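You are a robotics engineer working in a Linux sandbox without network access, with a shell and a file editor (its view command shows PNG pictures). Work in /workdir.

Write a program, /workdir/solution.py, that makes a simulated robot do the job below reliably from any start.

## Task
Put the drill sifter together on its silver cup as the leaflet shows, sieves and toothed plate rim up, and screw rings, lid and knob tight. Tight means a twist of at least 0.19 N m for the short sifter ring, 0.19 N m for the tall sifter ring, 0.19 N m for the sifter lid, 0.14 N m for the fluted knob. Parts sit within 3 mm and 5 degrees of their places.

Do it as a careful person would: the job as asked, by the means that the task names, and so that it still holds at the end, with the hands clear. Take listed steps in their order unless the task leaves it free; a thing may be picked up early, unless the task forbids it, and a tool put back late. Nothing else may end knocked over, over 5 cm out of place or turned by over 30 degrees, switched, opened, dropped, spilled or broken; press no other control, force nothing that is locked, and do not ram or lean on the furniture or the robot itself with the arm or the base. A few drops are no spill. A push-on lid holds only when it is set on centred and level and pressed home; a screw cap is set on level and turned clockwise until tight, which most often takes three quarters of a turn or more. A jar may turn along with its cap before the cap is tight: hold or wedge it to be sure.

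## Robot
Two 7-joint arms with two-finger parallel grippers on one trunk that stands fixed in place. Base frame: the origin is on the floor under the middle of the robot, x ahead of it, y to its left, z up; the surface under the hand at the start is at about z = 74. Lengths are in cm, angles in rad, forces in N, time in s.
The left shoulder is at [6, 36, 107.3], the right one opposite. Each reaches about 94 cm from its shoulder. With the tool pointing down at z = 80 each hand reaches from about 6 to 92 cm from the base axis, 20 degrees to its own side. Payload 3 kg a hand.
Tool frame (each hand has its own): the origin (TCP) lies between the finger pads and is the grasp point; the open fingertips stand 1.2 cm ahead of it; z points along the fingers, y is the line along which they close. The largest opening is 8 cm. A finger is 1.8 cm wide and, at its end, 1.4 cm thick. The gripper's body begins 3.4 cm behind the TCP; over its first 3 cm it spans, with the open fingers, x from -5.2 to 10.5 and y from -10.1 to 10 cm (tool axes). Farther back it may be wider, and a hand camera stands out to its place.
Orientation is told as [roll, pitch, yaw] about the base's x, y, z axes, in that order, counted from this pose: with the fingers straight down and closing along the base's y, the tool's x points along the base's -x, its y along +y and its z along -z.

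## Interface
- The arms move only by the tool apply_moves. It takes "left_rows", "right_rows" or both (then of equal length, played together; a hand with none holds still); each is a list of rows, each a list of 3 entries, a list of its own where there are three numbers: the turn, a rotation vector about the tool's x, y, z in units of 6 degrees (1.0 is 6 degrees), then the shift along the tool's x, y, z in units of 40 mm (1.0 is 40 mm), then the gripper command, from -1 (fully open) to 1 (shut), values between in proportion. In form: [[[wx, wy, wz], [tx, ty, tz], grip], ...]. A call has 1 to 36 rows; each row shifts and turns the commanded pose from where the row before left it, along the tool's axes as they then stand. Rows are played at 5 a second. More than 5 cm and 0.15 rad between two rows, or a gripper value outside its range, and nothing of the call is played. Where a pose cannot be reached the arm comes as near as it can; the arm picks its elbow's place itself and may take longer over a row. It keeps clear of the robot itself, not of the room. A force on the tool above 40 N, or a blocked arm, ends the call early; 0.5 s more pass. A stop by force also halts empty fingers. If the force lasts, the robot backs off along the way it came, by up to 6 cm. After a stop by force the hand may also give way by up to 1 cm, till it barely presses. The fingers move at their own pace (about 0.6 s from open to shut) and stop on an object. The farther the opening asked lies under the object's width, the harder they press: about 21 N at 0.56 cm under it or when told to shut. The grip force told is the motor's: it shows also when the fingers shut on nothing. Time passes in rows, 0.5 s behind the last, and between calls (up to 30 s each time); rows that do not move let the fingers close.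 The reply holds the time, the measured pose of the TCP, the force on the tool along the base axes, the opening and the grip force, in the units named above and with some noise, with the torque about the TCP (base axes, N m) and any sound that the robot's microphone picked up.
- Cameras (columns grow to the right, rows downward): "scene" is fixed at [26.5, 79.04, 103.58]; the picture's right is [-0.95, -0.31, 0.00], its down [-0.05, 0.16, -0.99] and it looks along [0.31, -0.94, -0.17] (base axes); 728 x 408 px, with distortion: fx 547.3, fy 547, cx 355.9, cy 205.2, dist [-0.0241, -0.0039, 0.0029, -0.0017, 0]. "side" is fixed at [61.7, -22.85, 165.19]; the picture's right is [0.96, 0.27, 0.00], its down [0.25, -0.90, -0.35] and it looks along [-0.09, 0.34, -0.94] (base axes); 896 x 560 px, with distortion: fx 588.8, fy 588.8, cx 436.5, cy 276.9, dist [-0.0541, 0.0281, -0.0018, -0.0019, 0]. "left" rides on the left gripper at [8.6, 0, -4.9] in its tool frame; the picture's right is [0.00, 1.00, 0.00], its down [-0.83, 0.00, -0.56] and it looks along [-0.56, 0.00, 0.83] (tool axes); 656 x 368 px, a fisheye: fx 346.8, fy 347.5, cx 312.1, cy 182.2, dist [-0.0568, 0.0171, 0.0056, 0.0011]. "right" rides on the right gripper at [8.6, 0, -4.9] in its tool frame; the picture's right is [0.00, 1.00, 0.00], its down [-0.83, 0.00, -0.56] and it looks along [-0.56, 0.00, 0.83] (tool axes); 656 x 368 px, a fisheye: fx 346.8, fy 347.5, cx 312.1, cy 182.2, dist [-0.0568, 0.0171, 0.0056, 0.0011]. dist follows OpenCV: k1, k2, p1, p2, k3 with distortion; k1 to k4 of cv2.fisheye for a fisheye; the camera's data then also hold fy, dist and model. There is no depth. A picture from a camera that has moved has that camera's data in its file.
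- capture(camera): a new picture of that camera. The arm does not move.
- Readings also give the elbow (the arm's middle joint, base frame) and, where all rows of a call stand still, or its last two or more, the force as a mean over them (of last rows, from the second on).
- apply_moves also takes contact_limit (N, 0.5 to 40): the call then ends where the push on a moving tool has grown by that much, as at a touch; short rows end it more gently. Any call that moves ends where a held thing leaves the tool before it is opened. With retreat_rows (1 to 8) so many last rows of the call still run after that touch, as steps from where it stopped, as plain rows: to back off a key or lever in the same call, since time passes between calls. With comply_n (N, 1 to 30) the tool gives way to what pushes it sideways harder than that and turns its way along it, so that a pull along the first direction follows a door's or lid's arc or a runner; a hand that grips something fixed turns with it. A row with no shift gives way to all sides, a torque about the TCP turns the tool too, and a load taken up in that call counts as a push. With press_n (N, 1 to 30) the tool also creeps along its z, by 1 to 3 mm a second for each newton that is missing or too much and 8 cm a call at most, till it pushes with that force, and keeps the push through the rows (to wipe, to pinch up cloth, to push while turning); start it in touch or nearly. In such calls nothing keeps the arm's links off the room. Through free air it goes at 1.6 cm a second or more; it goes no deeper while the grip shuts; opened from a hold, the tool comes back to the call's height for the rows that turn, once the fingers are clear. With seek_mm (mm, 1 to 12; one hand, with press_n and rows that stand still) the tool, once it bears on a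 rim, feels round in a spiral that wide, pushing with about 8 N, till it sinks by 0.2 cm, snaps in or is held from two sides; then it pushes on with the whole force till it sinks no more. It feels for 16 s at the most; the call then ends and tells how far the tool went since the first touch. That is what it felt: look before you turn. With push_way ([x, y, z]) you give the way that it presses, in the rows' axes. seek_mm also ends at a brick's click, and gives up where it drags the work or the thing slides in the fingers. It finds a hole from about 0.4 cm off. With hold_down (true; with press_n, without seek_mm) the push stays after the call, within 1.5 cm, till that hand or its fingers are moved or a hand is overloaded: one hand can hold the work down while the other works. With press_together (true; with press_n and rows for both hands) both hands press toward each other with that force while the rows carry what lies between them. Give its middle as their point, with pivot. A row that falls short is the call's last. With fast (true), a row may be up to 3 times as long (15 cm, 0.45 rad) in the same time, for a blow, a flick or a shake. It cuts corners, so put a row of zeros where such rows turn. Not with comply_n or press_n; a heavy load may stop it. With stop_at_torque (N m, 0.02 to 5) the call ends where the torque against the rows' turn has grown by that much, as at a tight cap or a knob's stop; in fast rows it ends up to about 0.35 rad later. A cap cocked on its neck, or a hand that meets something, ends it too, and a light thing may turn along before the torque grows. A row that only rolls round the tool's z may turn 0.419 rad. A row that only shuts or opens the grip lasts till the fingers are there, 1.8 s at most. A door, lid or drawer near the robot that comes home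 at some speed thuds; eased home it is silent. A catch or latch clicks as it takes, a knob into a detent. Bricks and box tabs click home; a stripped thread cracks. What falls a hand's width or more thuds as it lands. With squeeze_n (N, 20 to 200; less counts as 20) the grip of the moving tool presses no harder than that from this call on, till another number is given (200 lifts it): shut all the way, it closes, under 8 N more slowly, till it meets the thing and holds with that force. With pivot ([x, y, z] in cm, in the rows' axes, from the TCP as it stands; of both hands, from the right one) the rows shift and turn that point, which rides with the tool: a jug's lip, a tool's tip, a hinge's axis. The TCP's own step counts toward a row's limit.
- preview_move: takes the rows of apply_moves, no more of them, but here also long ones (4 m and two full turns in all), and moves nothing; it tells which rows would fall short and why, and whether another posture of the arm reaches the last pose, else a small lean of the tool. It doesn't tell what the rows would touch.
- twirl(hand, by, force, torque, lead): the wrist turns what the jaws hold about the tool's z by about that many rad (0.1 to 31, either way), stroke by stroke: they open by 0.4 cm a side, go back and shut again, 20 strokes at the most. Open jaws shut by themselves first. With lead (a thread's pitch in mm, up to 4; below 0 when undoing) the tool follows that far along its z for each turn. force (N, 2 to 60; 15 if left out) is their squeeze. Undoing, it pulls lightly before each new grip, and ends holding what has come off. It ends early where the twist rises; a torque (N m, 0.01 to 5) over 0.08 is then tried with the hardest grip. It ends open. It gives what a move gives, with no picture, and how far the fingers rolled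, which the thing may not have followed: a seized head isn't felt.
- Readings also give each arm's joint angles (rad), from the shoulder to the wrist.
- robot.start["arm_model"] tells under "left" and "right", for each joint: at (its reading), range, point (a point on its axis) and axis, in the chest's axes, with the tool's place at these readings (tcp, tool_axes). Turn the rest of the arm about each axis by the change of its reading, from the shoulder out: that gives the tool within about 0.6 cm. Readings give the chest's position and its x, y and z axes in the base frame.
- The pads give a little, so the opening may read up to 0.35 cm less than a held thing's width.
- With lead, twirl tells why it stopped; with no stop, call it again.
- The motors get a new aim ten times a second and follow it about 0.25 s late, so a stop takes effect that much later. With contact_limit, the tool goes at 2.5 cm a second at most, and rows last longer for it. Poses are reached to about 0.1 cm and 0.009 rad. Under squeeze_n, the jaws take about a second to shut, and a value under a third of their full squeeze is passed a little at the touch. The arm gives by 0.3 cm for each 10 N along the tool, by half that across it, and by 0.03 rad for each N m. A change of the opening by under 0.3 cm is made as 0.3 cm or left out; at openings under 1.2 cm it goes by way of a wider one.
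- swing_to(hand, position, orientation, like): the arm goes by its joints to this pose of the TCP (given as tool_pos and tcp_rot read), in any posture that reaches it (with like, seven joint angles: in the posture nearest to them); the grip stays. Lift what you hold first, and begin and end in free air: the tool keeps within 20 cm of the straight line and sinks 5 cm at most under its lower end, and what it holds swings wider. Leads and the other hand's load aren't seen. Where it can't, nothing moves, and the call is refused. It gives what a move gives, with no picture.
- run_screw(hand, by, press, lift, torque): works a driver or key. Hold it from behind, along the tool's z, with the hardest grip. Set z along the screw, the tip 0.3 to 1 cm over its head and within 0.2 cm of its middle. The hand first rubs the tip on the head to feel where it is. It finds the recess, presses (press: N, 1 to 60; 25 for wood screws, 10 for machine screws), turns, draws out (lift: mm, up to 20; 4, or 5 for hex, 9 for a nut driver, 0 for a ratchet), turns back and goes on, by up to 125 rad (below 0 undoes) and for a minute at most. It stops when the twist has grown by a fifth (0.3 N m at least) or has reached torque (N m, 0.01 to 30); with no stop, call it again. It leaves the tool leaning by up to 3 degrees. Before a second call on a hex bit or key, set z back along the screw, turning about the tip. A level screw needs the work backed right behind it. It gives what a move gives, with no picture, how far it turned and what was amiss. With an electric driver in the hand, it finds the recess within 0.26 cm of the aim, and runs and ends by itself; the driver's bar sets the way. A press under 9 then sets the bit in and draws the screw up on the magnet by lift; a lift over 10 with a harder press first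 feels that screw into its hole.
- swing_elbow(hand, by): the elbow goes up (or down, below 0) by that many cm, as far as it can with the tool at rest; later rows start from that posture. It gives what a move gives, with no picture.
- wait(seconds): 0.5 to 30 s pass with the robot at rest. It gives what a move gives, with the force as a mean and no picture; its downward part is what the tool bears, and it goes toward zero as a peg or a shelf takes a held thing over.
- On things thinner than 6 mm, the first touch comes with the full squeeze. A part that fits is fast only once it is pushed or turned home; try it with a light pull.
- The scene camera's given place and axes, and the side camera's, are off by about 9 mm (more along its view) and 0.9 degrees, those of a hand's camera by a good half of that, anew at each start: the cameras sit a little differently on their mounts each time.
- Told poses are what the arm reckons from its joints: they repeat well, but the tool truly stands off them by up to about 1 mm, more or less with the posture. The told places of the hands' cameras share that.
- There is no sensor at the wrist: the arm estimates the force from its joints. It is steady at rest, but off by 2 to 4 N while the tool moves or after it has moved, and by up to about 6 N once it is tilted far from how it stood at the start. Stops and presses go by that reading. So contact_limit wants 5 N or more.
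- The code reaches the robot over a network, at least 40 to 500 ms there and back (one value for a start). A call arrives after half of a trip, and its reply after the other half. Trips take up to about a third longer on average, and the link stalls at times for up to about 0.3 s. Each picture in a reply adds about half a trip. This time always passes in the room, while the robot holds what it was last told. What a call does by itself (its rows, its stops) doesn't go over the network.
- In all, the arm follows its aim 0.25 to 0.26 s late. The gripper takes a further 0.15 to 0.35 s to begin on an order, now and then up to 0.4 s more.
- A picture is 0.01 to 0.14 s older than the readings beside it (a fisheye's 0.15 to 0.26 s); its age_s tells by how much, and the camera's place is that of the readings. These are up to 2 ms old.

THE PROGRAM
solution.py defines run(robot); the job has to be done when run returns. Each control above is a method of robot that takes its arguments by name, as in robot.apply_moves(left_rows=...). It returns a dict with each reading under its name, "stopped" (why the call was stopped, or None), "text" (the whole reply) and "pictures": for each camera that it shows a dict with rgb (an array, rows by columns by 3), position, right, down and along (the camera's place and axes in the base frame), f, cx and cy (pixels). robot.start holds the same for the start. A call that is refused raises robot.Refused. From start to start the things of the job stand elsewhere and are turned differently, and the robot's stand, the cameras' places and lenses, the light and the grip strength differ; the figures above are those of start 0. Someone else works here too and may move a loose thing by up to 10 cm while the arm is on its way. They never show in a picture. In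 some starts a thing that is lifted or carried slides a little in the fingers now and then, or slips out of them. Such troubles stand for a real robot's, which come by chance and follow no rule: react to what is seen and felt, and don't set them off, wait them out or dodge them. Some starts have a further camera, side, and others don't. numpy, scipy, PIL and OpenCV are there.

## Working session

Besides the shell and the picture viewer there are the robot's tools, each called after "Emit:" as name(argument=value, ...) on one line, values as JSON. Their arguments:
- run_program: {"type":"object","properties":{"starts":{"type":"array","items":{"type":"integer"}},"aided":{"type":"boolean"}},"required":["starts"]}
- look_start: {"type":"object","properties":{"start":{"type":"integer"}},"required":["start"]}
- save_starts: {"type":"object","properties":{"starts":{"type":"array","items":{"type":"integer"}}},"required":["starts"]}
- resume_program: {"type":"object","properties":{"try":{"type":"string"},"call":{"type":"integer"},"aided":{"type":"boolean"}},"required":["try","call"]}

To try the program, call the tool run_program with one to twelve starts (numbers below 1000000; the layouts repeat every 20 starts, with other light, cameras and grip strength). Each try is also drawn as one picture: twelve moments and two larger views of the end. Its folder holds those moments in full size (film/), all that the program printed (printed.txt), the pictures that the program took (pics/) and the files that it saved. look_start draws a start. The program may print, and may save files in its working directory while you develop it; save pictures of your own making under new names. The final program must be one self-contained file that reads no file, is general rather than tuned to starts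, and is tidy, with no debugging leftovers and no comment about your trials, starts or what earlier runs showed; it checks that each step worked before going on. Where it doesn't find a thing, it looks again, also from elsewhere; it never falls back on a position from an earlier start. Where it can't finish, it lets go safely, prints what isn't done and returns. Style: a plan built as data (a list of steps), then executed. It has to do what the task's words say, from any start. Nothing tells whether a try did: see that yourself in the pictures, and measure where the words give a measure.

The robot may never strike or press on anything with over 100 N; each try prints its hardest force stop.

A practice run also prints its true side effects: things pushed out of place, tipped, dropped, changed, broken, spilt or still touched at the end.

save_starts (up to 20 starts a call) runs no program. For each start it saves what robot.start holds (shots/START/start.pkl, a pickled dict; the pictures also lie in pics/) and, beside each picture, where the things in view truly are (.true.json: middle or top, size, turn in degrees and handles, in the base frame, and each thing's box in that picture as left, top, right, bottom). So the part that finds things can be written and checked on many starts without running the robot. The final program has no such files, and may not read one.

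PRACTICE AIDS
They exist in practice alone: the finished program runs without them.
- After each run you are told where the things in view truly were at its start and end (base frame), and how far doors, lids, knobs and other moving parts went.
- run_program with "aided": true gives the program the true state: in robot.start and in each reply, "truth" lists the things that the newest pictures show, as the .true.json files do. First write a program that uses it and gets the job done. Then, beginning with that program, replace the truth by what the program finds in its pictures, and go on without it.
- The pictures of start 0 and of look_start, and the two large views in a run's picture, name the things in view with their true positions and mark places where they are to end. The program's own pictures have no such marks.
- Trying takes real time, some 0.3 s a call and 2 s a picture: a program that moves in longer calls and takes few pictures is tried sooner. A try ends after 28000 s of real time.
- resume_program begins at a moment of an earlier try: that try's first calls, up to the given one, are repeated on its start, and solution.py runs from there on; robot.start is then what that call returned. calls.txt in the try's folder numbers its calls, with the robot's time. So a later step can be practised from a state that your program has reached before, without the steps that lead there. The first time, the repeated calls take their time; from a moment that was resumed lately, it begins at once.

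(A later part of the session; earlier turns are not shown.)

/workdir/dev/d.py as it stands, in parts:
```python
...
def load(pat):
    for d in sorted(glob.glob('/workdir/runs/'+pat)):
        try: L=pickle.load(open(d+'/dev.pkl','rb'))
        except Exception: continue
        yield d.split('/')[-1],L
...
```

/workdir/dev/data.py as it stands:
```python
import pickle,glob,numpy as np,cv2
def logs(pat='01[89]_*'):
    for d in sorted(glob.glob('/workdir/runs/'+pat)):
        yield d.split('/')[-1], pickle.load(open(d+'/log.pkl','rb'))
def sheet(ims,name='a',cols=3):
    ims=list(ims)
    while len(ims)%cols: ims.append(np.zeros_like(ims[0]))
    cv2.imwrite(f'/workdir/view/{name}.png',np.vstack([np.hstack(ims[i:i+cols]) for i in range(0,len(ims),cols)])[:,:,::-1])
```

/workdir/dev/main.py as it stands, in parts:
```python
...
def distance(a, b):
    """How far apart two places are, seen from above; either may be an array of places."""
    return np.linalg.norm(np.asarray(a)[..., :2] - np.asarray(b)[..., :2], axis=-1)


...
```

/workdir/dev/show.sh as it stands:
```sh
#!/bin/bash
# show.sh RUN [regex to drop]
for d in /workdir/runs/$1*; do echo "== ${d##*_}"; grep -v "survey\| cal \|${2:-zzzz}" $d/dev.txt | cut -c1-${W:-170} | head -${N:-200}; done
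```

```bash
cd /workdir/dev && W=200 ./show.sh 030_start6 "  s2[29]" ; W=200 ./show.sh 030_start8 "  s2[29]"
```

```text
== start6
   ~ call 20: sifter cup [54.6, 13.2, 76.0] -> [58.0, 21.8, 76.0] tilt 0
[37 t74] grip left cup [58.03, 21.71, 74.0] cup[58.0, 21.8] z74.0 t0 y-54 w 5.6 lean 0.0 pitch 0.0
[40 t82] release ['set_down', '<lambda>'] [56.07, 18.05, 76.6, 1.07, 0.0, 0.0]
[45 t94] grip left fine sieve [49.67, -13.9, 74.0] fine s[49.6, -13.8] z74.0 t0 y-48 w 4.26 lean -0.0 pitch 0.0
[50 t106]   peck True off [-0.1, 0.1] z 77.6 t 0 0 est 77.59
[51 t107] seat left est [56.09, 17.93, 77.59] fine s[56.0, 18.2] z77.6 t0 y-49 cup[56.1, 18.1] z74.0 t0 y-53 under cup[56.1, 18.1] z74.0 t0 y-53
[53 t109] sits True [55.97, 18.02] fine s[56.0, 18.2] z77.6 t0 y-49
[53 t109] PUT fine s[56.0, 18.2] z77.6 t0 y-49 site [55.97, 18.02] cup[56.1, 18.1] z74.0 t0 y-53
[57 t118] grip left short ring [61.64, -4.62, 74.0] short [61.7, -4.5] z74.0 t0 y133 w 5.52 lean 0.0 pitch 0.0
[62 t130]   peck False off [0.1, 0.1] z 78.3 t 0 0 est 78.3
[63 t131] seat left est [56.1, 17.99, 78.3] short [56.1, 18.1] z78.0 t0 y109 cup[56.1, 18.1] z74.0 t0 y-53 under fine s[56.0, 18.1] z77.6 t0 y-48
[65 t133] sits True [56.03, 17.97] short [56.1, 18.1] z78.0 t0 y109
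[65 t133] PUT short [56.1, 18.1] z78.0 t0 y109 site [56.03, 17.97] cup[56.1, 18.1] z74.0 t0 y-53
[131 t261] DONE short [56.3, 16.4] z77.4 t0 y-20 shor+5 site [56.1, 16.32] cup[56.3, 16.4] z74.0 t0 y173
[135 t269] grip left coarse sieve [46.46, 11.88, 74.0] coarse[46.4, 12.0] z74.0 t0 y-98 w 4.24 lean -0.0 pitch 0.0
[140 t280]   peck True off [-0.0, -0.0] z 80.0 t 0 0 est 80.0
[141 t281] seat left est [56.28, 16.2, 80.0] coarse[56.3, 16.4] z80.0 t0 y-101 cup[56.3, 16.4] z74.0 t0 y173 under short [56.3, 16.4] z77.4 t0 y-20
[143 t282] sits True [56.19, 16.32] coarse[56.3, 16.4] z80.0 t0 y-101
[143 t282] PUT coarse[56.3, 16.4] z80.0 t0 y-101 site [56.19, 16.32] cup[56.3, 16.4] z74.0 t0 y173
[147 t291] grip left tall ring [49.23, 2.97, 74.0] tall r[49.2, 3.0] z74.0 t0 y176 w 5.52 lean 0.0 pitch 0.0
[152 t302]   peck False off [-0.0, 0.1] z 80.7 t 0 0 est 80.7
[153 t303] seat left est [56.3, 16.27, 80.7] tall r[56.3, 16.4] z80.4 t0 y173 cup[56.3, 16.4] z74.0 t0 y173 under coarse[56.3, 16.4] z80.0 t0 y-101
[155 t305] sits True [56.27, 16.26] tall r[56.3, 16.4] z80.4 t0 y173
[155 t305] PUT tall r[56.3, 16.4] z80.4 t0 y173 site [56.27, 16.26] cup[56.3, 16.4] z74.0 t0 y173
[203 t406] DONE tall r[56.6, 14.1] z79.8 t0 y50 shor+5 tall+8 site [56.51, 14.01] cup[56.6, 14.1] z74.0 t0 y42
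[207 t414] grip left toothed plate [62.53, 5.31, 74.0] toothe[62.5, 5.4] z74.0 t0 y-6 w 4.24 lean 0.0 pitch 0.0
[212 t426]   peck True off [0.0, 0.1] z 83.4 t 0 0 est 83.44
[213 t427] seat left est [56.6, 14.0, 83.44] toothe[56.6, 14.2] z83.4 t0 y-13 cup[56.6, 14.1] z74.0 t0 y42 under tall r[56.6, 14.1] z79.8 t0 y50
[215 t429] sits True [56.61, 14.01] toothe[56.6, 14.2] z83.4 t0 y-13
[215 t429] PUT toothe[56.6, 14.2] z83.4 t0 y-13 site [56.61, 14.01] cup[56.6, 14.1] z74.0 t0 y42
[219 t439] grip left lid [46.29, -26.24, 74.0] lid[46.2, -26.1] z74.0 t0 y83 w 5.52 lean 0.0 pitch 0.0
[224 t451]   peck False off [-0.2, 0.1] z 84.1 t 0 0 est 84.11
[225 t453] seat left est [56.58, 14.05, 84.11] lid[56.6, 14.2] z83.8 t0 y82 cup[56.5, 14.2] z74.0 t0 y42 under toothe[56.6, 14.2] z83.4 t0 y-18
[227 t454] sits True [56.53, 14.08] lid[56.6, 14.2] z83.8 t0 y82
[227 t454] PUT lid[56.6, 14.2] z83.8 t0 y82 site [56.53, 14.08] cup[56.5, 14.2] z74.0 t0 y42
[269 t546] DONE lid[57.2, 13.7] z83.2 t0 y7 shor+5 tall+7 lid+7 site [57.2, 13.51] cup[57.2, 13.7] z74.0 t0 y-39
[273 t555] grip left knob [57.73, -12.99, 74.0] knob[57.7, -12.9] z74.0 t0 y92 w 2.73 lean 0.0 pitch 0.0
[278 t566]   peck True off [-0.2, -0.6] z 85.8 t 3 3 est 86.28
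   ~ call 280: sifter cup [57.4, 13.9, 76.1] -> [57.3, 13.8, 83.7] tilt 1
   ~ call 280: fine sieve [57.4, 13.9, 78.2] -> [57.3, 13.8, 85.9] tilt 1
   ~ call 280: coarse sieve [57.3, 13.9, 80.7] -> [57.2, 13.8, 88.3] tilt 1
   ~ call 280: toothed plate [57.3, 14.0, 84.1] -> [57.1, 13.8, 91.7] tilt 1
   ~ call 280: short sifter ring [57.4, 13.9, 79.0] -> [57.3, 13.8, 86.6] tilt 1
   ~ call 280: tall sifter ring [57.3, 14.0, 81.9] -> [57.2, 13.8, 89.5] tilt 1
   ~ call 280: sifter lid [57.3, 14.0, 84.7] -> [57.2, 13.8, 92.3] tilt 1
put_on: the stack is not where it was
   ~ call 282: sifter cup [57.3, 13.8, 83.7] -> [57.3, 13.8, 87.7] tilt 1
   ~ call 282: fine sieve [57.3, 13.9, 85.8] -> [57.3, 13.9, 89.8] tilt 1
   ~ call 282: coarse sieve [57.2, 13.8, 88.3] -> [57.2, 13.8, 92.2] tilt 1
   ~ call 282: toothed plate [57.1, 13.8, 91.7] -> [57.2, 13.9, 95.7] tilt 1
   ~ call 282: short sifter ring [57.3, 13.8, 86.6] -> [57.3, 13.8, 90.6] tilt 1
   ~ call 282: tall sifter ring [57.2, 13.8, 89.5] -> [57.2, 13.8, 93.5] tilt 1
   ~ call 282: sifter lid [57.2, 13.8, 92.3] -> [57.2, 13.9, 96.3] tilt 1
   ~ call 283: sifter cup [57.3, 13.8, 87.7] -> [48.3, 3.9, 76.1] tilt 0
   ~ call 283: fine sieve [57.3, 13.9, 89.8] -> [48.3, 3.9, 78.2] tilt 0
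   ~ call 283: coarse sieve [57.2, 13.8, 92.2] -> [48.2, 3.9, 80.6] tilt 0
   ~ call 283: toothed plate [57.2, 13.9, 95.7] -> [48.2, 3.9, 84.0] tilt 0
   ~ call 283: short sifter ring [57.3, 13.8, 90.6] -> [48.3, 3.9, 79.0] tilt 0
   ~ call 283: tall sifter ring [57.2, 13.8, 93.5] -> [48.3, 3.9, 81.9] tilt 0
   ~ call 283: sifter lid [57.2, 13.9, 96.3] -> [48.3, 3.9, 84.6] tilt 0
   ^ call 283 ['move', 'note']: fluted knob in hand [-0.09, 0.11, -1.1, 0.07] -> [-0.11, 0.07, -0.34, 0.0]
   ! call 283 ['set_down', 'travel', 'move'] stopped in row 11 (left hand): the force on the tool passed its limit at 42 N (the readings are from after the stop); the commanded pose is now the measure
put_on: the left hand was stopped: stopped in row 11 (left hand): the force on the tool passed its limit at 42 N (the readings are from after the stop); the commanded pose is now the measured one
   ~ call 284: sifter cup [48.3, 3.9, 76.1] -> [48.2, 4.1, 79.9] tilt 0
   ~ call 284: fine sieve [48.3, 3.9, 78.2] -> [48.2, 4.0, 82.1] tilt 0
   ~ call 284: coarse sieve [48.2, 3.9, 80.6] -> [48.2, 4.0, 84.5] tilt 0
   ~ call 284: toothed plate [48.2, 3.9, 84.0] -> [48.2, 4.0, 87.9] tilt 0
   ~ call 284: short sifter ring [48.3, 3.9, 79.0] -> [48.2, 4.0, 82.8] tilt 0
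   ~ call 284: tall sifter ring [48.3, 3.9, 81.9] -> [48.2, 4.0, 85.7] tilt 0
   ~ call 284: sifter lid [48.3, 3.9, 84.6] -> [48.2, 4.0, 88.5] tilt 0
   ~ call 285: sifter cup [48.2, 4.1, 79.9] -> [48.2, 4.1, 76.1] tilt 0
   ~ call 285: fine sieve [48.2, 4.0, 82.1] -> [48.2, 4.2, 78.2] tilt 0
   ~ call 285: coarse sieve [48.2, 4.0, 84.5] -> [48.3, 4.1, 80.6] tilt 0
   ~ call 285: toothed plate [48.2, 4.0, 87.9] -> [48.3, 4.1, 84.0] tilt 0
   ~ call 285: short sifter ring [48.2, 4.0, 82.8] -> [48.2, 4.1, 79.0] tilt 0
   ~ call 285: tall sifter ring [48.2, 4.0, 85.7] -> [48.3, 4.1, 81.9] tilt 0
   ~ call 285: sifter lid [48.2, 4.0, 88.5] -> [48.3, 4.1, 84.7] tilt 0
   ! call 285 ['set_down', 'travel', 'move'] stopped in row 3 (left hand): the force on the tool passed its limit at 40 N (the readings are from after the stop); the commanded pose is now the measured
put_on: the left hand was stopped: stopped in row 3 (left hand): the force on the tool passed its limit at 40 N (the readings are from after the stop); the commanded pose is now the measured one
   ~ call 286: sifter cup [48.2, 4.1, 76.1] -> [48.2, 4.1, 80.1] tilt 0
   ~ call 286: fine sieve [48.2, 4.2, 78.2] -> [48.2, 4.1, 82.2] tilt 0
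   ~ call 286: coarse sieve [48.3, 4.1, 80.6] -> [48.3, 4.1, 84.6] tilt 0
   ~ call 286: toothed plate [48.3, 4.1, 84.0] -> [48.2, 4.1, 88.0] tilt 0
   ~ call 286: short sifter ring [48.2, 4.1, 79.0] -> [48.2, 4.1, 83.0] tilt 0
   ~ call 286: tall sifter ring [48.3, 4.1, 81.9] -> [48.2, 4.1, 85.9] tilt 0
   ~ call 286: sifter lid [48.3, 4.1, 84.7] -> [48.2, 4.0, 88.7] tilt 0
   ~ call 287: sifter cup [48.2, 4.1, 80.1] -> [48.2, 4.2, 76.1] tilt 1
   ~ call 287: fine sieve [48.2, 4.1, 82.2] -> [48.2, 4.3, 78.2] tilt 1
   ~ call 287: coarse sieve [48.3, 4.1, 84.6] -> [48.2, 4.2, 80.6] tilt 1
   ~ call 287: toothed plate [48.2, 4.1, 88.0] -> [48.3, 4.2, 84.1] tilt 1
   ~ call 287: short sifter ring [48.2, 4.1, 83.0] -> [48.3, 4.2, 79.0] tilt 1
   ~ call 287: tall sifter ring [48.2, 4.1, 85.9] -> [48.3, 4.2, 81.9] tilt 1
   ~ call 287: sifter lid [48.2, 4.0, 88.7] -> [48.3, 4.1, 84.7] tilt 1
   ^ call 287 ['move', 'note']: fluted knob in hand [-0.14, -0.01, -0.17, 0.0] -> [-0.26, 0.04, 0.3, 0.07]
   ! call 287 ['set_down', 'travel', 'move'] stopped in row 3 (left hand): the force on the tool passed its limit at 44 N (the readings are from after the stop); the commanded pose is now the measured
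put_on: the left hand was stopped: stopped in row 3 (left hand): the force on the tool passed its limit at 44 N (the readings are from after the stop); the commanded pose is now the measured one
   ~ call 288: sifter cup [48.2, 4.2, 76.1] -> [48.3, 4.2, 80.0] tilt 1
   ~ call 288: fine sieve [48.2, 4.3, 78.2] -> [48.2, 4.3, 82.1] tilt 1
   ~ call 288: coarse sieve [48.2, 4.2, 80.6] -> [48.2, 4.2, 84.5] tilt 1
   ~ call 288: toothed plate [48.3, 4.2, 84.1] -> [48.3, 4.2, 87.9] tilt 1
   ~ call 288: short sifter ring [48.3, 4.2, 79.0] -> [48.3, 4.2, 82.9] tilt 1
   ~ call 288: tall sifter ring [48.3, 4.2, 81.9] -> [48.3, 4.2, 85.8] tilt 1
   ~ call 288: sifter lid [48.3, 4.1, 84.7] -> [48.3, 4.1, 88.6] tilt 1
   ~ call 289: sifter cup [48.3, 4.2, 80.0] -> [48.2, 4.3, 76.1] tilt 0
   ~ call 289: fine sieve [48.2, 4.3, 82.1] -> [48.3, 4.3, 78.2] tilt 0
   ~ call 289: coarse sieve [48.2, 4.2, 84.5] -> [48.2, 4.3, 80.6] tilt 0
   ~ call 289: toothed plate [48.3, 4.2, 87.9] -> [48.3, 4.3, 84.0] tilt 0
   ~ call 289: short sifter ring [48.3, 4.2, 82.9] -> [48.2, 4.3, 79.0] tilt 0
   ~ call 289: tall sifter ring [48.3, 4.2, 85.8] -> [48.3, 4.3, 81.9] tilt 0
   ~ call 289: sifter lid [48.3, 4.1, 88.6] -> [48.3, 4.3, 84.7] tilt 0
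   ! call 289 ['set_down', 'travel', 'move'] stopped in row 3 (left hand): the force on the tool passed its limit at 57 N (the readings are from after the stop); the commanded pose is now the measured
put_on: the left hand was stopped: stopped in row 3 (left hand): the force on the tool passed its limit at 57 N (the readings are from after the stop); the commanded pose is now the measured one
   ~ call 290: sifter cup [48.2, 4.3, 76.1] -> [48.2, 4.4, 80.1] tilt 0
   ~ call 290: fine sieve [48.3, 4.3, 78.2] -> [48.2, 4.4, 82.2] tilt 0
   ~ call 290: coarse sieve [48.2, 4.3, 80.6] -> [48.2, 4.4, 84.6] tilt 0
   ~ call 290: toothed plate [48.3, 4.3, 84.0] -> [48.3, 4.4, 88.0] tilt 0
   ~ call 290: short sifter ring [48.2, 4.3, 79.0] -> [48.2, 4.4, 83.0] tilt 0
   ~ call 290: tall sifter ring [48.3, 4.3, 81.9] -> [48.2, 4.4, 85.9] tilt 0
   ~ call 290: sifter lid [48.3, 4.3, 84.7] -> [48.3, 4.4, 88.7] tilt 0
   ~ call 291: sifter cup [48.2, 4.4, 80.1] -> [48.2, 4.4, 76.1] tilt 0
   ~ call 291: fine sieve [48.2, 4.4, 82.2] -> [48.2, 4.4, 78.2] tilt 0
   ~ call 291: coarse sieve [48.2, 4.4, 84.6] -> [48.2, 4.4, 80.6] tilt 0
   ~ call 291: toothed plate [48.3, 4.4, 88.0] -> [48.3, 4.4, 84.0] tilt 0
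   ~ call 291: short sifter ring [48.2, 4.4, 83.0] -> [48.3, 4.4, 79.0] tilt 0
   ~ call 291: tall sifter ring [48.2, 4.4, 85.9] -> [48.3, 4.4, 81.9] tilt 0
   ~ call 291: sifter lid [48.3, 4.4, 88.7] -> [48.3, 4.4, 84.7] tilt 0
   ! call 291 ['set_down', 'travel', 'move'] stopped in row 3 (left hand): the force on the tool passed its limit at 97 N (the readings are from after the stop); the commanded pose is now the measured
put_on: the left hand was stopped: stopped in row 3 (left hand): the force on the tool passed its limit at 97 N (the readings are from after the stop); the commanded pose is now the measured one
   ~ call 292: sifter cup [48.2, 4.4, 76.1] -> [48.3, 4.4, 80.0] tilt 0
   ~ call 292: fine sieve [48.2, 4.4, 78.2] -> [48.2, 4.4, 82.2] tilt 0
   ~ call 292: coarse sieve [48.2, 4.4, 80.6] -> [48.2, 4.5, 84.6] tilt 0
   ~ call 292: toothed plate [48.3, 4.4, 84.0] -> [48.3, 4.5, 88.0] tilt 0
   ~ call 292: short sifter ring [48.3, 4.4, 79.0] -> [48.3, 4.4, 82.9] tilt 0
   ~ call 292: tall sifter ring [48.3, 4.4, 81.9] -> [48.3, 4.4, 85.9] tilt 0
   ~ call 292: sifter lid [48.3, 4.4, 84.7] -> [48.3, 4.4, 88.6] tilt 0
   ~ call 293: sifter cup [48.3, 4.4, 80.0] -> [48.2, 4.3, 76.1] tilt 0
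   ~ call 293: fine sieve [48.2, 4.4, 82.2] -> [48.3, 4.3, 78.2] tilt 0
   ~ call 293: coarse sieve [48.2, 4.5, 84.6] -> [48.2, 4.4, 80.6] tilt 0
   ~ call 293: toothed plate [48.3, 4.5, 88.0] -> [48.3, 4.4, 84.0] tilt 0
   ~ call 293: short sifter ring [48.3, 4.4, 82.9] -> [48.3, 4.3, 79.0] tilt 0
   ~ call 293: tall sifter ring [48.3, 4.4, 85.9] -> [48.3, 4.3, 81.9] tilt 0
   ~ call 293: sifter lid [48.3, 4.4, 88.6] -> [48.3, 4.3, 84.6] tilt 0
   ! call 293 ['set_down', 'travel', 'move'] stopped in row 3 (left hand): the force on the tool passed its limit at 55 N (the readings are from after the stop); the commanded pose is now the measured
put_on: the left hand was stopped: stopped in row 3 (left hand): the force on the tool passed its limit at 55 N (the readings are from after the stop); the commanded pose is now the measured one
   ~ call 294: sifter cup [48.2, 4.3, 76.1] -> [48.2, 4.4, 80.1] tilt 0
   ~ call 294: fine sieve [48.3, 4.3, 78.2] -> [48.3, 4.4, 82.2] tilt 0
   ~ call 294: coarse sieve [48.2, 4.4, 80.6] -> [48.2, 4.4, 84.6] tilt 0
   ~ call 294: toothed plate [48.3, 4.4, 84.0] -> [48.3, 4.4, 88.0] tilt 0
   ~ call 294: short sifter ring [48.3, 4.3, 79.0] -> [48.2, 4.4, 83.0] tilt 0
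   ~ call 294: tall sifter ring [48.3, 4.3, 81.9] -> [48.3, 4.4, 85.9] tilt 0
   ~ call 294: sifter lid [48.3, 4.3, 84.6] -> [48.3, 4.4, 88.6] tilt 0
   ~ call 295: sifter cup [48.2, 4.4, 80.1] -> [48.3, 4.4, 76.1] tilt 0
   ~ call 295: fine sieve [48.3, 4.4, 82.2] -> [48.3, 4.4, 78.2] tilt 0
   ~ call 295: coarse sieve [48.2, 4.4, 84.6] -> [48.2, 4.5, 80.6] tilt 0
   ~ call 295: toothed plate [48.3, 4.4, 88.0] -> [48.3, 4.5, 84.0] tilt 0
   ~ call 295: short sifter ring [48.2, 4.4, 83.0] -> [48.3, 4.4, 79.0] tilt 0
   ~ call 295: tall sifter ring [48.3, 4.4, 85.9] -> [48.3, 4.4, 81.9] tilt 0
   ~ call 295: sifter lid [48.3, 4.4, 88.6] -> [48.3, 4.4, 84.7] tilt 0
   ! call 295 ['set_down', 'travel', 'move'] stopped in row 3 (left hand): the force on the tool passed its limit at 56 N (the readings are from after the stop); the commanded pose is now the measured
put_on: the left hand was stopped: stopped in row 3 (left hand): the force on the tool passed its limit at 56 N (the readings are from after the stop); the commanded pose is now the measured one
   ~ call 296: sifter cup [48.3, 4.4, 76.1] -> [48.2, 4.4, 80.0] tilt 0
   ~ call 296: fine sieve [48.3, 4.4, 78.2] -> [48.3, 4.4, 82.2] tilt 0
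   ~ call 296: coarse sieve [48.2, 4.5, 80.6] -> [48.2, 4.5, 84.6] tilt 0
   ~ call 296: toothed plate [48.3, 4.5, 84.0] -> [48.3, 4.5, 88.0] tilt 0
   ~ call 296: short sifter ring [48.3, 4.4, 79.0] -> [48.2, 4.4, 82.9] tilt 0
   ~ call 296: tall sifter ring [48.3, 4.4, 81.9] -> [48.3, 4.4, 85.9] tilt 0
   ~ call 296: sifter lid [48.3, 4.4, 84.7] -> [48.3, 4.4, 88.6] tilt 0
   ~ call 297: sifter cup [48.2, 4.4, 80.0] -> [48.2, 4.4, 76.1] tilt 0
   ~ call 297: fine sieve [48.3, 4.4, 82.2] -> [48.2, 4.5, 78.2] tilt 0
   ~ call 297: coarse sieve [48.2, 4.5, 84.6] -> [48.2, 4.5, 80.6] tilt 0
   ~ call 297: toothed plate [48.3, 4.5, 88.0] -> [48.3, 4.5, 84.0] tilt 0
   ~ call 297: short sifter ring [48.2, 4.4, 82.9] -> [48.2, 4.4, 79.0] tilt 0
   ~ call 297: tall sifter ring [48.3, 4.4, 85.9] -> [48.2, 4.4, 81.9] tilt 0
   ~ call 297: sifter lid [48.3, 4.4, 88.6] -> [48.3, 4.4, 84.7] tilt 0
   ! call 297 ['set_down', 'travel', 'move'] stopped in row 3 (left hand): the force on the tool passed its limit at 102 N (the readings are from after the stop); the commanded pose is now the measure
withdraw: the left hand was stopped: stopped in row 3 (left hand): the force on the tool passed its limit at 102 N (the readings are from after the stop); the commanded pose is now the measured one
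not done: put_on knob
not done: screw_tight knob
END shor+5 tall+7 lid+8 ['cup', 'fine ', 'short', 'coars', 'tall ', 'tooth', 'lid']
== start8
   ~ call 14: sifter cup [54.9, 8.2, 76.0] -> [58.5, 13.4, 76.0] tilt 0
put_on: the cup is not where it was
put_on: there is no room to take the cup
put_on: there is no room to take the cup
put_on: there is no room to take the cup
put_on: there is no room to take the cup
put_on: there is no room to take the cup
put_on: there is no room to take the cup
put_on: there is no room to take the cup
not done: put_on fine sieve
not done: put_on short ring
not done: screw_tight short ring
not done: put_on coarse sieve
not done: put_on tall ring
not done: screw_tight tall ring
not done: put_on toothed plate
not done: put_on lid
not done: screw_tight lid
not done: put_on knob
not done: screw_tight knob
END ['cup']
```

```bash
cd /workdir/dev && for s in 10 36; do W=220 ./show.sh 030_start$s "  s2[29]\|~ call" | sed -n '/DONE lid/,$p' | head -30; done; python - <<'E'
from d import *
for name,L in load('030_*'):
    print(name)
    on=False;k=0
    for e in L:
        if e['kind']=='move' and 'close_fingers' in e['at'] and distance(e['r'][e['side']+'_tool_pos'],e['T']['fluted knob']['centre'])<1: on=True
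        if on and e['kind']=='move' and k<8:
            k+=1;t=e['T']['fluted knob'];l=e['T']['sifter lid'];r=e['r'];s=e['side']
            print(' ',e['n'],e['at'][-2:],r[s+'_tool_pos'],r[s+'_wrist_force'],r[s+'_width'],t['centre'],t['tilt'],l['centre'],l['tilt'],(r['stopped'] or '')[:50])
E
```

```text
[321 t601] DONE lid[60.4, 15.4] z83.2 t0 y28 shor+5 tall+5 lid+5 site [60.57, 15.43] cup[60.4, 15.4] z74.0 t0 y-9
[325 t608] grip left knob [53.78, -6.43, 74.0] knob[53.7, -6.3] z74.0 t0 y140 w 2.69 lean 0.0 pitch 0.0
[330 t618]   peck True off [0.2, -0.0] z 85.8 t 1 1 est 86.04
put_on: the stack is not where it was
   ^ call 335 ['move', 'note']: fluted knob in hand [-0.07, 0.05, -0.94, 0.07] -> [-0.45, 0.01, 0.35, 0.0]
   ! call 335 ['set_down', 'travel', 'move'] stopped in row 10 (left hand): the force on the tool passed its limit at 69 N (the readings are from after the stop); the commanded pose is now the measured one []
put_on: the left hand was stopped: stopped in row 10 (left hand): the force on the tool passed its limit at 69 N (the readings are from after the stop); the commanded pose is now the measured one
   ^ call 337 ['move', 'note']: fluted knob in hand [-0.41, 0.06, 0.37, 0.0] -> [-0.47, 0.02, 0.61, 0.13]
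   ! call 337 ['set_down', 'travel', 'move'] stopped in row 3 (left hand): the force on the tool passed its limit at 45 N (the readings are from after the stop); the commanded pose is now the measured one []
put_on: the left hand was stopped: stopped in row 3 (left hand): the force on the tool passed its limit at 45 N (the readings are from after the stop); the commanded pose is now the measured one
   ! call 339 ['set_down', 'travel', 'move'] stopped in row 3 (left hand): the force on the tool passed its limit at 58 N (the readings are from after the stop); the commanded pose is now the measured one []
put_on: the left hand was stopped: stopped in row 3 (left hand): the force on the tool passed its limit at 58 N (the readings are from after the stop); the commanded pose is now the measured one
   ! call 341 ['set_down', 'travel', 'move'] stopped in row 3 (left hand): the force on the tool passed its limit at 47 N (the readings are from after the stop); the commanded pose is now the measured one []
put_on: the left hand was stopped: stopped in row 3 (left hand): the force on the tool passed its limit at 47 N (the readings are from after the stop); the commanded pose is now the measured one
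   ! call 343 ['set_down', 'travel', 'move'] stopped in row 3 (left hand): the force on the tool passed its limit at 68 N (the readings are from after the stop); the commanded pose is now the measured one []
put_on: the left hand was stopped: stopped in row 3 (left hand): the force on the tool passed its limit at 68 N (the readings are from after the stop); the commanded pose is now the measured one
   ! call 345 ['set_down', 'travel', 'move'] stopped in row 3 (left hand): the force on the tool passed its limit at 52 N (the readings are from after the stop); the commanded pose is now the measured one []
put_on: the left hand was stopped: stopped in row 3 (left hand): the force on the tool passed its limit at 52 N (the readings are from after the stop); the commanded pose is now the measured one
   ! call 347 ['set_down', 'travel', 'move'] stopped in row 3 (left hand): the force on the tool passed its limit at 49 N (the readings are from after the stop); the commanded pose is now the measured one []
put_on: the left hand was stopped: stopped in row 3 (left hand): the force on the tool passed its limit at 49 N (the readings are from after the stop); the commanded pose is now the measured one
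   ! call 349 ['set_down', 'travel', 'move'] stopped in row 3 (left hand): the force on the tool passed its limit at 48 N (the readings are from after the stop); the commanded pose is now the measured one []
withdraw: the left hand was stopped: stopped in row 3 (left hand): the force on the tool passed its limit at 48 N (the readings are from after the stop); the commanded pose is now the measured one
not done: put_on knob
not done: screw_tight knob
END shor+5 tall+5 lid+6 ['cup', 'fine ', 'short', 'coars', 'tall ', 'tooth', 'lid']
[306 t548] DONE lid[60.3, -11.7] z83.2 t0 y-34 shor+4 tall+1 lid+10 site [60.5, -11.42] cup[60.3, -11.7] z74.0 t0 y-176
[311 t559] grip left knob [67.61, 5.16, 74.07] knob[67.7, 5.2] z74.0 t0 y-179 w 2.67 lean 0.15 pitch 0.15
[315 t567] release ['set_down', '<lambda>'] [59.93, 6.0, 75.9, -0.29, -0.04, -0.15]
[316 t568] shifted [60.06, 5.96, 74.0] knob[60.0, 6.0] z74.0 t0 y178
[320 t575] grip left knob [59.97, 6.08, 74.0] knob[60.0, 6.0] z74.0 t0 y178 w 2.67 lean -0.01 pitch 0.0
[325 t584]   peck True off [0.0, -0.0] z 85.7 t 0 0 est 85.65
[326 t585] seat left est [60.4, -11.74, 85.65] knob[60.5, -11.7] z85.7 t0 y178 cup[60.5, -11.7] z74.0 t0 y-176 under lid[60.5, -11.7] z83.2 t0 y-34
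[328 t586] sits False [60.54, -11.72] knob[60.5, -11.7] z85.7 t0 y178
[349 t612] examined knob [75.06, -7.37, 78.5] [-0.38, -0.58, 0.72] [60.5, -11.7, 86.7] knob[60.5, -11.7] z85.7 t0 y178
put_on: there is no room to take the knob
put_on: the knob is not where it was
put_on: the knob is not where it was
put_on: the knob is not where it was
put_on: the knob is not where it was
put_on: the knob is not where it was
put_on: the knob is not where it was
put_on: the knob is not where it was
not done: put_on knob
not done: screw_tight knob
END shor+4 tall+1 lid+10 knob+0 ['cup', 'fine ', 'short', 'coars', 'tall ', 'tooth', 'lid']
030_start10
  324 ['close_fingers', 'lower'] [53.83, -6.39, 75.94] [0.8, -0.4, 0.7] 4.05 [53.7, -6.4, 75.0] 0 [60.4, 15.4, 84.6] 0 
  325 ['close_fingers', 'grip'] [53.83, -6.38, 75.89] [0.6, -0.4, 0.5] 2.69 [53.7, -6.3, 75.0] 0 [60.4, 15.4, 84.6] 0 
  327 ['travel', 'move'] [60.63, 15.41, 95.93] [-0.4, 0.0, 0.3] 2.69 [60.5, 15.4, 94.8] 0 [60.4, 15.4, 84.6] 0 
  329 ['seat', 'lower'] [60.38, 15.27, 89.34] [0.8, 0.6, 0.8] 2.69 [60.3, 15.3, 88.2] 0 [60.4, 15.4, 84.6] 0 
  330 ['seat', 'lower'] [60.58, 15.39, 87.93] [0.1, 1.0, 0.4] 2.69 [60.5, 15.4, 86.8] 1 [60.5, 15.4, 84.7] 1 stopped in row 8 (left hand): the force on the too
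  331 ['put_on', 'seat'] [60.6, 15.41, 87.74] [-0.7, -0.1, 8.3] 2.69 [60.5, 15.5, 86.8] 1 [60.5, 15.5, 84.6] 0 
  332 ['travel', 'move'] [60.49, 15.31, 95.58] [0.8, 0.6, -3.6] 2.69 [60.4, 15.3, 94.6] 1 [60.4, 15.4, 92.5] 1 
  334 ['recover', 'let_go'] [60.45, 15.33, 99.54] [-0.8, 0.5, -4.0] 2.69 [60.4, 15.4, 98.6] 1 [60.3, 15.4, 96.5] 1 
030_start15
  317 ['close_fingers', 'lower'] [56.24, -5.83, 75.81] [-1.9, -0.3, 0.8] 4.04 [56.3, -5.7, 75.0] 0 [41.7, -25.2, 84.6] 0 
  318 ['close_fingers', 'grip'] [56.24, -5.82, 75.81] [-2.1, -0.4, 0.9] 2.7 [56.3, -5.8, 75.0] 0 [41.7, -25.2, 84.6] 0 
  320 ['travel', 'move'] [41.62, -25.34, 95.83] [-0.2, 0.5, -1.7] 2.7 [41.6, -25.3, 95.0] 0 [41.7, -25.2, 84.6] 0 
  322 ['seat', 'lower'] [41.72, -25.23, 89.15] [-0.1, -0.5, -0.4] 2.7 [41.7, -25.2, 88.3] 0 [41.7, -25.2, 84.6] 0 
  323 ['seat', 'lower'] [41.68, -25.26, 87.58] [-1.2, -0.5, 0.8] 2.68 [41.7, -25.2, 86.7] 0 [41.7, -25.2, 84.6] 0 stopped in row 8 (left hand): the force on the too
  324 ['release', 'grip'] [41.69, -25.26, 87.58] [-1.0, -0.7, 0.7] 4.19 [41.7, -25.2, 86.7] 0 [41.7, -25.2, 84.6] 0 
  325 ['sits', 'move'] [41.68, -25.21, 92.57] [-1.2, -2.3, 0.3] 4.19 [41.7, -25.2, 86.7] 0 [41.7, -25.2, 84.6] 0 
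  327 ['travel', 'move'] [41.52, -25.13, 101.78] [0.5, -0.8, -0.7] 4.19 [41.7, -25.2, 86.7] 0 [41.7, -25.2, 84.6] 0 
030_start17
  260 ['close_fingers', 'lower'] [69.92, -3.0, 75.91] [-0.5, 0.9, -0.4] 4.16 [70.4, -3.2, 75.0] 0 [51.3, 12.9, 84.6] 0 
  261 ['close_fingers', 'grip'] [69.92, -3.0, 75.9] [-0.4, 0.9, 0.0] 2.72 [70.5, -3.1, 75.0] 0 [51.3, 12.9, 84.6] 0 
  262 ['shift', 'move'] [69.06, -2.9, 78.75] [-0.6, 0.5, -0.6] 2.72 [69.6, -3.0, 77.9] 0 [51.3, 12.9, 84.6] 0 
  263 ['travel', 'move'] [60.18, -2.26, 81.26] [0.9, -0.4, 1.1] 2.72 [59.9, -1.8, 80.3] 0 [51.3, 12.9, 84.6] 0 
  264 ['set_down', 'lower'] [60.25, -2.19, 75.89] [1.4, -0.4, 0.8] 2.72 [60.0, -1.7, 75.0] 0 [51.3, 12.9, 84.6] 0 stopped in row 20 (right hand): the force on the t
  265 ['release', 'grip'] [60.17, -2.21, 75.88] [2.0, 0.0, 0.7] 4.24 [59.9, -1.8, 75.0] 0 [51.3, 12.9, 84.6] 0 
  266 ['set_down', 'move'] [60.89, -3.45, 80.68] [-0.6, 0.7, 0.7] 4.24 [59.9, -1.8, 75.0] 0 [51.3, 12.9, 84.6] 0 
  267 ['travel', 'move'] [60.09, -1.95, 80.79] [-0.6, 0.2, 0.7] 4.24 [59.9, -1.8, 75.0] 0 [51.3, 12.9, 84.6] 0 
030_start18
  275 ['close_fingers', 'lower'] [63.59, 5.38, 75.72] [-0.2, -0.8, 0.6] 4.29 [63.7, 5.5, 75.0] 0 [49.5, -12.7, 84.6] 0 
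  276 ['close_fingers', 'grip'] [63.59, 5.38, 75.73] [-0.2, -0.5, 0.7] 2.69 [63.7, 5.5, 75.0] 0 [49.5, -12.7, 84.6] 0 
  278 ['travel', 'move'] [49.28, -12.74, 95.83] [-1.1, 1.4, 0.4] 2.69 [49.4, -12.6, 95.1] 0 [49.5, -12.7, 84.6] 0 
  280 ['seat', 'lower'] [49.29, -12.76, 89.25] [1.3, 0.0, 0.8] 2.69 [49.4, -12.6, 88.5] 0 [49.5, -12.7, 84.6] 0 
  281 ['seat', 'lower'] [49.34, -12.86, 87.47] [-0.4, -1.4, 2.6] 2.69 [49.5, -12.7, 86.8] 0 [49.5, -12.7, 84.6] 0 stopped in row 10 (right hand): the force on the t
  282 ['release', 'grip'] [49.32, -12.77, 87.48] [0.0, -1.5, 1.5] 4.19 [49.4, -12.7, 86.7] 0 [49.4, -12.7, 84.6] 0 
  283 ['sits', 'move'] [49.32, -12.83, 92.42] [-0.4, -1.1, -0.6] 4.19 [49.4, -12.7, 86.7] 0 [49.4, -12.7, 84.6] 0 
  285 ['screw_tight', 'stroke'] [49.37, -12.84, 92.54] [-0.8, -2.6, 0.2] 1.6 [49.4, -12.7, 86.7] 0 [49.4, -12.7, 84.6] 0 
030_start2
  255 ['close_fingers', 'lower'] [58.93, 36.26, 75.76] [1.2, -0.1, 0.6] 4.02 [59.0, 36.4, 75.0] 0 [52.1, 2.5, 84.6] 0 
  256 ['close_fingers', 'grip'] [58.92, 36.26, 75.76] [0.4, -1.1, 0.0] 2.73 [58.9, 36.3, 75.0] 0 [52.1, 2.5, 84.6] 0 
  258 ['travel', 'move'] [52.02, 2.41, 95.54] [-1.4, -0.4, -1.7] 2.73 [52.0, 2.4, 94.8] 0 [52.1, 2.5, 84.6] 0 
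  260 ['seat', 'lower'] [52.42, 2.48, 89.26] [-0.5, -0.6, 2.0] 2.73 [52.4, 2.5, 88.5] 0 [52.1, 2.5, 84.6] 0 
  261 ['seat', 'lower'] [52.23, 2.46, 87.51] [-0.9, -1.4, 1.1] 2.73 [52.2, 2.5, 86.8] 0 [52.2, 2.5, 84.6] 0 stopped in row 11 (left hand): the force on the to
  262 ['release', 'grip'] [52.24, 2.46, 87.51] [-0.8, -0.8, 0.5] 4.21 [52.0, 2.3, 86.7] 0 [52.0, 2.3, 84.6] 0 
  263 ['sits', 'move'] [52.3, 2.49, 92.53] [0.4, -1.5, -0.4] 4.21 [52.0, 2.3, 86.7] 0 [52.0, 2.3, 84.6] 0 
  265 ['travel', 'move'] [51.79, 2.22, 101.69] [0.0, 0.0, 0.6] 4.21 [52.0, 2.3, 86.7] 0 [52.0, 2.3, 84.6] 0 
030_start36
  310 ['close_fingers', 'lower'] [67.48, 5.23, 75.88] [-1.3, -2.6, 0.7] 4.2 [67.6, 5.1, 75.0] 0 [60.3, -11.7, 84.6] 0 
  311 ['close_fingers', 'grip'] [67.48, 5.22, 75.88] [-1.3, -2.7, 0.6] 2.67 [67.7, 5.2, 75.0] 0 [60.3, -11.7, 84.6] 0 
  312 ['shift', 'move'] [67.11, 5.36, 78.87] [-1.2, 0.6, -1.5] 2.67 [67.3, 5.4, 78.0] 0 [60.3, -11.7, 84.6] 0 
  313 ['travel', 'move'] [59.85, 6.01, 81.37] [-2.2, -0.4, -0.4] 2.67 [60.0, 6.0, 80.5] 0 [60.3, -11.7, 84.6] 0 
  314 ['set_down', 'lower'] [59.93, 6.0, 75.9] [-2.4, -1.2, 1.6] 2.67 [60.1, 6.0, 75.0] 0 [60.3, -11.7, 84.6] 0 stopped in row 19 (left hand): the force on the to
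  315 ['release', 'grip'] [59.84, 5.99, 75.87] [-2.0, -0.9, 1.0] 4.17 [60.0, 6.0, 75.0] 0 [60.3, -11.7, 84.6] 0 
  316 ['set_down', 'move'] [59.09, 6.21, 80.77] [-2.7, 1.0, -0.6] 4.17 [60.0, 6.0, 75.0] 0 [60.3, -11.7, 84.6] 0 
  317 ['travel', 'move'] [60.15, 5.99, 80.88] [-1.7, 0.1, 0.3] 4.17 [60.0, 6.0, 75.0] 0 [60.3, -11.7, 84.6] 0 
030_start6
  272 ['close_fingers', 'lower'] [57.77, -12.98, 75.83] [-1.3, -0.5, 0.9] 4.31 [57.8, -12.8, 75.0] 0 [57.2, 13.7, 84.6] 0 
  273 ['close_fingers', 'grip'] [57.71, -12.92, 75.82] [-0.7, -0.5, 1.2] 2.73 [57.7, -12.9, 75.0] 0 [57.2, 13.7, 84.6] 0 
  275 ['travel', 'move'] [57.12, 13.59, 95.85] [0.1, -0.4, -0.1] 2.72 [57.1, 13.7, 94.7] 1 [57.2, 13.7, 84.6] 0 
  277 ['seat', 'lower'] [57.32, 13.66, 89.28] [-0.4, -1.5, -0.5] 2.72 [57.3, 13.7, 88.1] 1 [57.2, 13.7, 84.6] 0 
  278 ['seat', 'lower'] [57.29, 13.64, 88.1] [0.1, -0.2, 0.7] 2.72 [57.2, 13.8, 86.9] 3 [57.3, 13.8, 84.7] 3 stopped in row 5 (left hand): the force on the too
  279 ['put_on', 'seat'] [57.33, 13.96, 87.9] [-1.2, -1.5, 7.6] 2.72 [57.3, 14.0, 86.8] 1 [57.3, 14.0, 84.7] 1 
  280 ['travel', 'move'] [57.22, 13.74, 95.53] [0.6, 0.2, -2.5] 2.72 [57.2, 13.8, 94.4] 1 [57.2, 13.8, 92.3] 1 
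  282 ['recover', 'let_go'] [57.24, 13.76, 99.5] [-0.5, -0.1, -2.3] 2.72 [57.2, 13.9, 98.4] 1 [57.2, 13.9, 96.3] 1 
030_start8
```

```bash
cd /workdir/dev && W=120 ./show.sh 030_start6 "zzz" | grep "  s2\|DONE" | head -48; for s in 15 18 2; do W=200 ./show.sh 030_start$s "  s2[29]\|peck\|PUT\|sits True\|seat \| grip "; done
```

```text
[71 t144]   s22 a5.2 r0.26 h0.62 turned0.3 shor-27 e [-0.1, 0.3] cupyaw -48.0 0.25 T
[77 t156]   s22 a5.2 r5.20 h0.47 turned5.5 shor+53 e [-0.3, -0.0] cupyaw -66.0 0.25 
[83 t171]   s22 a5.2 r5.20 h0.31 turned10.7 shor+135 e [-0.1, -0.2] cupyaw -84.0 0.25 
[89 t185]   s22 a5.2 r1.72 h0.27 turned12.4 shor+34 e [0.4, 0.3] cupyaw -91.0 0.25 T
[95 t198]   s22 a5.2 r5.20 h0.10 turned17.6 shor+120 e [-0.3, -0.2] cupyaw -115.0 0.25 
[101 t210]   s22 a1.3 r1.27 h0.06 turned18.8 shor+48 e [-0.0, 0.2] cupyaw -115.0 0.25 
[107 t222]   s29 a1.0 r0.55 h0.05 turned19.4 shor+16 e [0.1, 0.2] cupyaw -116.0 0.21 T
[113 t232]   s29 a1.0 r0.11 h0.05 turned19.5 shor+12 e [0.1, 0.1] cupyaw -119.0 0.21 stopped in row 5 (left hand): the f
[119 t240]   s29 a1.0 r0.07 h0.05 turned19.6 shor+10 e [0.1, 0.0] cupyaw -125.0 0.21 T
[125 t251]   s29 a1.0 r1.00 h0.03 turned20.6 shor+6 e [0.2, 0.0] cupyaw -177.0  
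[131 t261]   s29 a1.0 r0.12 h0.05 turned20.7 shor+5 e [0.2, 0.1] cupyaw 173.0 0.21 T
[131 t261] DONE short [56.3, 16.4] z77.4 t0 y-20 shor+5 site [56.1, 16.32] cup[56.3, 16.4] z74.0 t0 y173
[161 t320]   s22 a5.2 r5.20 h0.50 turned5.2 tall+80 e [-0.0, -0.3] cupyaw 155.0 0.25 
[167 t335]   s22 a5.2 r5.20 h0.39 turned10.4 tall+158 e [0.1, -0.4] cupyaw 139.0 0.25 
[173 t351]   s22 a5.2 r5.20 h0.21 turned15.6 tall-111 e [-0.3, -0.3] cupyaw 111.0 0.25 
[179 t364]   s22 a3.2 r3.25 h0.09 turned18.8 tall+76 e [0.2, -0.2] cupyaw 98.0 0.25 
[185 t376]   s29 a1.0 r1.00 h0.06 turned19.8 tall+20 e [0.1, 0.2] cupyaw 97.0 0.21 
[191 t385]   s29 a1.0 r0.05 h0.06 turned19.9 tall+15 e [-0.0, 0.2] cupyaw 97.0 0.21 T
[197 t396]   s29 a1.0 r1.00 h0.03 turned20.9 tall+9 e [0.2, 0.0] cupyaw 48.0  
[203 t406]   s29 a1.0 r0.04 h0.07 turned20.9 tall+8 e [0.1, 0.1] cupyaw 42.0 0.21 T
[203 t406] DONE tall r[56.6, 14.1] z79.8 t0 y50 shor+5 tall+8 site [56.51, 14.01] cup[56.6, 14.1] z74.0 t0 y42
[233 t469]   s22 a5.2 r5.20 h0.39 turned5.2 lid+63 e [0.0, 0.1] cupyaw 41.0 0.25 
[239 t485]   s22 a5.2 r5.20 h0.23 turned10.4 lid+128 e [0.1, 0.1] cupyaw 39.0 0.25 
[245 t501]   s22 a5.2 r5.20 h0.08 turned15.6 lid-168 e [0.1, 0.1] cupyaw 37.0 0.25 
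[251 t516]   s22 a3.2 r3.25 h-0.08 turned18.8 lid+15 e [0.0, -0.0] cupyaw 27.0 0.25 
[257 t526]   s29 a1.0 r0.25 h-0.03 turned19.1 lid+7 e [-0.0, 0.2] cupyaw 20.0 0.21 T
[263 t537]   s29 a1.0 r1.00 h-0.10 turned20.1 lid+7 e [0.1, -0.1] cupyaw -36.0  
[269 t546]   s29 a1.0 r0.03 h-0.03 turned20.1 lid+7 e [0.0, 0.2] cupyaw -39.0 0.21 T
[269 t546] DONE lid[57.2, 13.7] z83.2 t0 y7 shor+5 tall+7 lid+7 site [57.2, 13.51] cup[57.2, 13.7] z74.0 t0 y-39
== start15
[37 t75] release ['set_down', '<lambda>'] [42.0, -24.06, 76.57, 1.5, 0.0, 0.0]
   ~ call 41: fine sieve [63.1, -13.7, 74.6] -> [61.7, -8.4, 74.6] tilt 0
put_on: something is in the way to the fine sieve
   ! call 114 ['screw_tight', 'stroke', 'press'] stopped in row 5 (right hand): the force on the tool passed its limit at 40 N (the readings are from after the stop); the commanded pose is now the mea
[133 t286] DONE short [41.9, -23.8] z77.4 t0 y-88 shor+0 site [41.81, -23.72] cup[41.9, -23.8] z74.0 t0 y-37
   ! call 136 ['take', 'close_fingers', 'lower'] None ['right hand out of reach, approached as far as the arm can: row 5 (row 5: joint 1, 2 at its end (1 is at the shoulder); short by 0.6 cm and 0.0 r
put_on: the coarse sieve could not be gripped
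put_on: the tall ring may not stand upright
[181 t375] examined tall ring [61.81, 25.01, 76.05] [0.01, 0.01, 1.0] [61.9, 25.0, 76.0] tall r[61.9, 25.0] z74.0 t0 y-25
[189 t398] release ['set_down', '<lambda>'] [52.04, 16.03, 76.98, 1.41, -0.15, 0.02]
[190 t400] shifted [52.03, 15.95, 74.0] tall r[52.1, 16.0] z74.0 t0 y-37
[243 t516] DONE tall r[41.6, -24.3] z79.8 t0 y-110 shor+0 tall+7 site [41.45, -24.14] cup[41.6, -24.3] z74.0 t0 y-115
[314 t682] DONE lid[41.7, -25.2] z83.2 t0 y98 shor+0 tall+5 lid+6 site [41.6, -25.24] cup[41.7, -25.2] z74.0 t0 y174
[326 t704] sits False [41.58, -25.14] knob[41.7, -25.2] z85.7 t0 y-158
[336 t720] examined knob [41.59, -25.2, 86.72] [-0.01, -0.0, 1.0] [41.7, -25.2, 86.7] knob[41.7, -25.2] z85.7 t0 y-158
[402 t870] DONE knob[42.2, -25.7] z85.1 t0 y-176 shor+0 tall+4 lid+6 knob-1 site [42.12, -25.75] cup[42.2, -25.7] z74.0 t0 y157
END shor+0 tall+4 lid+6 knob-1 ['cup', 'fine ', 'short', 'coars', 'tall ', 'tooth', 'lid', 'knob']
== start18
[37 t60] release ['set_down', '<lambda>'] [48.02, -10.04, 76.65, 0.53, -0.0, -0.01]
[57 t91]   slide [0.19, -0.02, -0.15, 0.0, -0.01] short [48.0, -10.0] z86.6 t0 y-116
[104 t172] DONE short [48.6, -10.7] z77.4 t0 y178 shor+3 site [48.53, -10.94] cup[48.6, -10.7] z74.0 t0 y34
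   ~ call 105: coarse sieve [63.3, -6.9, 74.6] -> [66.1, -1.6, 74.6] tilt 0
put_on: the coarse sieve is not where it was
[125 t209] release ['set_down', '<lambda>'] [50.25, 15.83, 75.84, 2.44, 0.2, 0.23]
[126 t210] shifted [49.97, 16.07, 74.0] coarse[49.9, 16.2] z74.0 t0 y-91
[205 t347] DONE tall r[49.3, -12.3] z79.8 t0 y11 shor+2 tall+6 site [49.16, -12.34] cup[49.3, -12.3] z74.0 t0 y-147
[272 t463] DONE lid[49.5, -12.7] z83.2 t0 y111 shor+0 tall+5 lid+5 site [49.42, -12.78] cup[49.5, -12.7] z74.0 t0 y144
[350 t604] DONE knob[49.5, -12.8] z85.1 t0 y-148 shor+0 tall+4 lid+6 knob+0 site [49.37, -13.01] cup[49.5, -12.8] z74.0 t0 y137
END shor+0 tall+4 lid+6 knob+0 ['cup', 'fine ', 'short', 'coars', 'tall ', 'tooth', 'lid', 'knob']
== start2
[103 t200] DONE short [50.1, 6.4] z77.4 t0 y-97 shor+1 site [50.0, 6.37] cup[50.1, 6.4] z74.0 t0 y-35
[175 t338] DONE tall r[50.9, 4.3] z79.8 t0 y-23 shor+0 tall+6 site [50.77, 4.13] cup[50.9, 4.3] z74.0 t0 y-155
[252 t501] DONE lid[52.1, 2.5] z83.2 t0 y72 shor+0 tall+5 lid+6 site [52.1, 2.4] cup[52.1, 2.5] z74.0 t0 y103
[264 t524] sits False [51.91, 2.21] knob[52.0, 2.3] z85.7 t0 y-95
[274 t539] examined knob [51.94, 2.19, 86.73] [-0.03, -0.01, 1.0] [52.0, 2.3, 86.7] knob[52.0, 2.3] z85.7 t0 y-95
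[394 t771] DONE knob[56.9, 2.1] z85.1 t0 y146 shor+0 tall+5 lid+6 knob+0 site [56.81, 1.94] cup[56.9, 2.1] z74.0 t0 y-16
END shor+0 tall+5 lid+6 knob+0 ['cup', 'fine ', 'short', 'coars', 'tall ', 'tooth', 'lid', 'knob']
```

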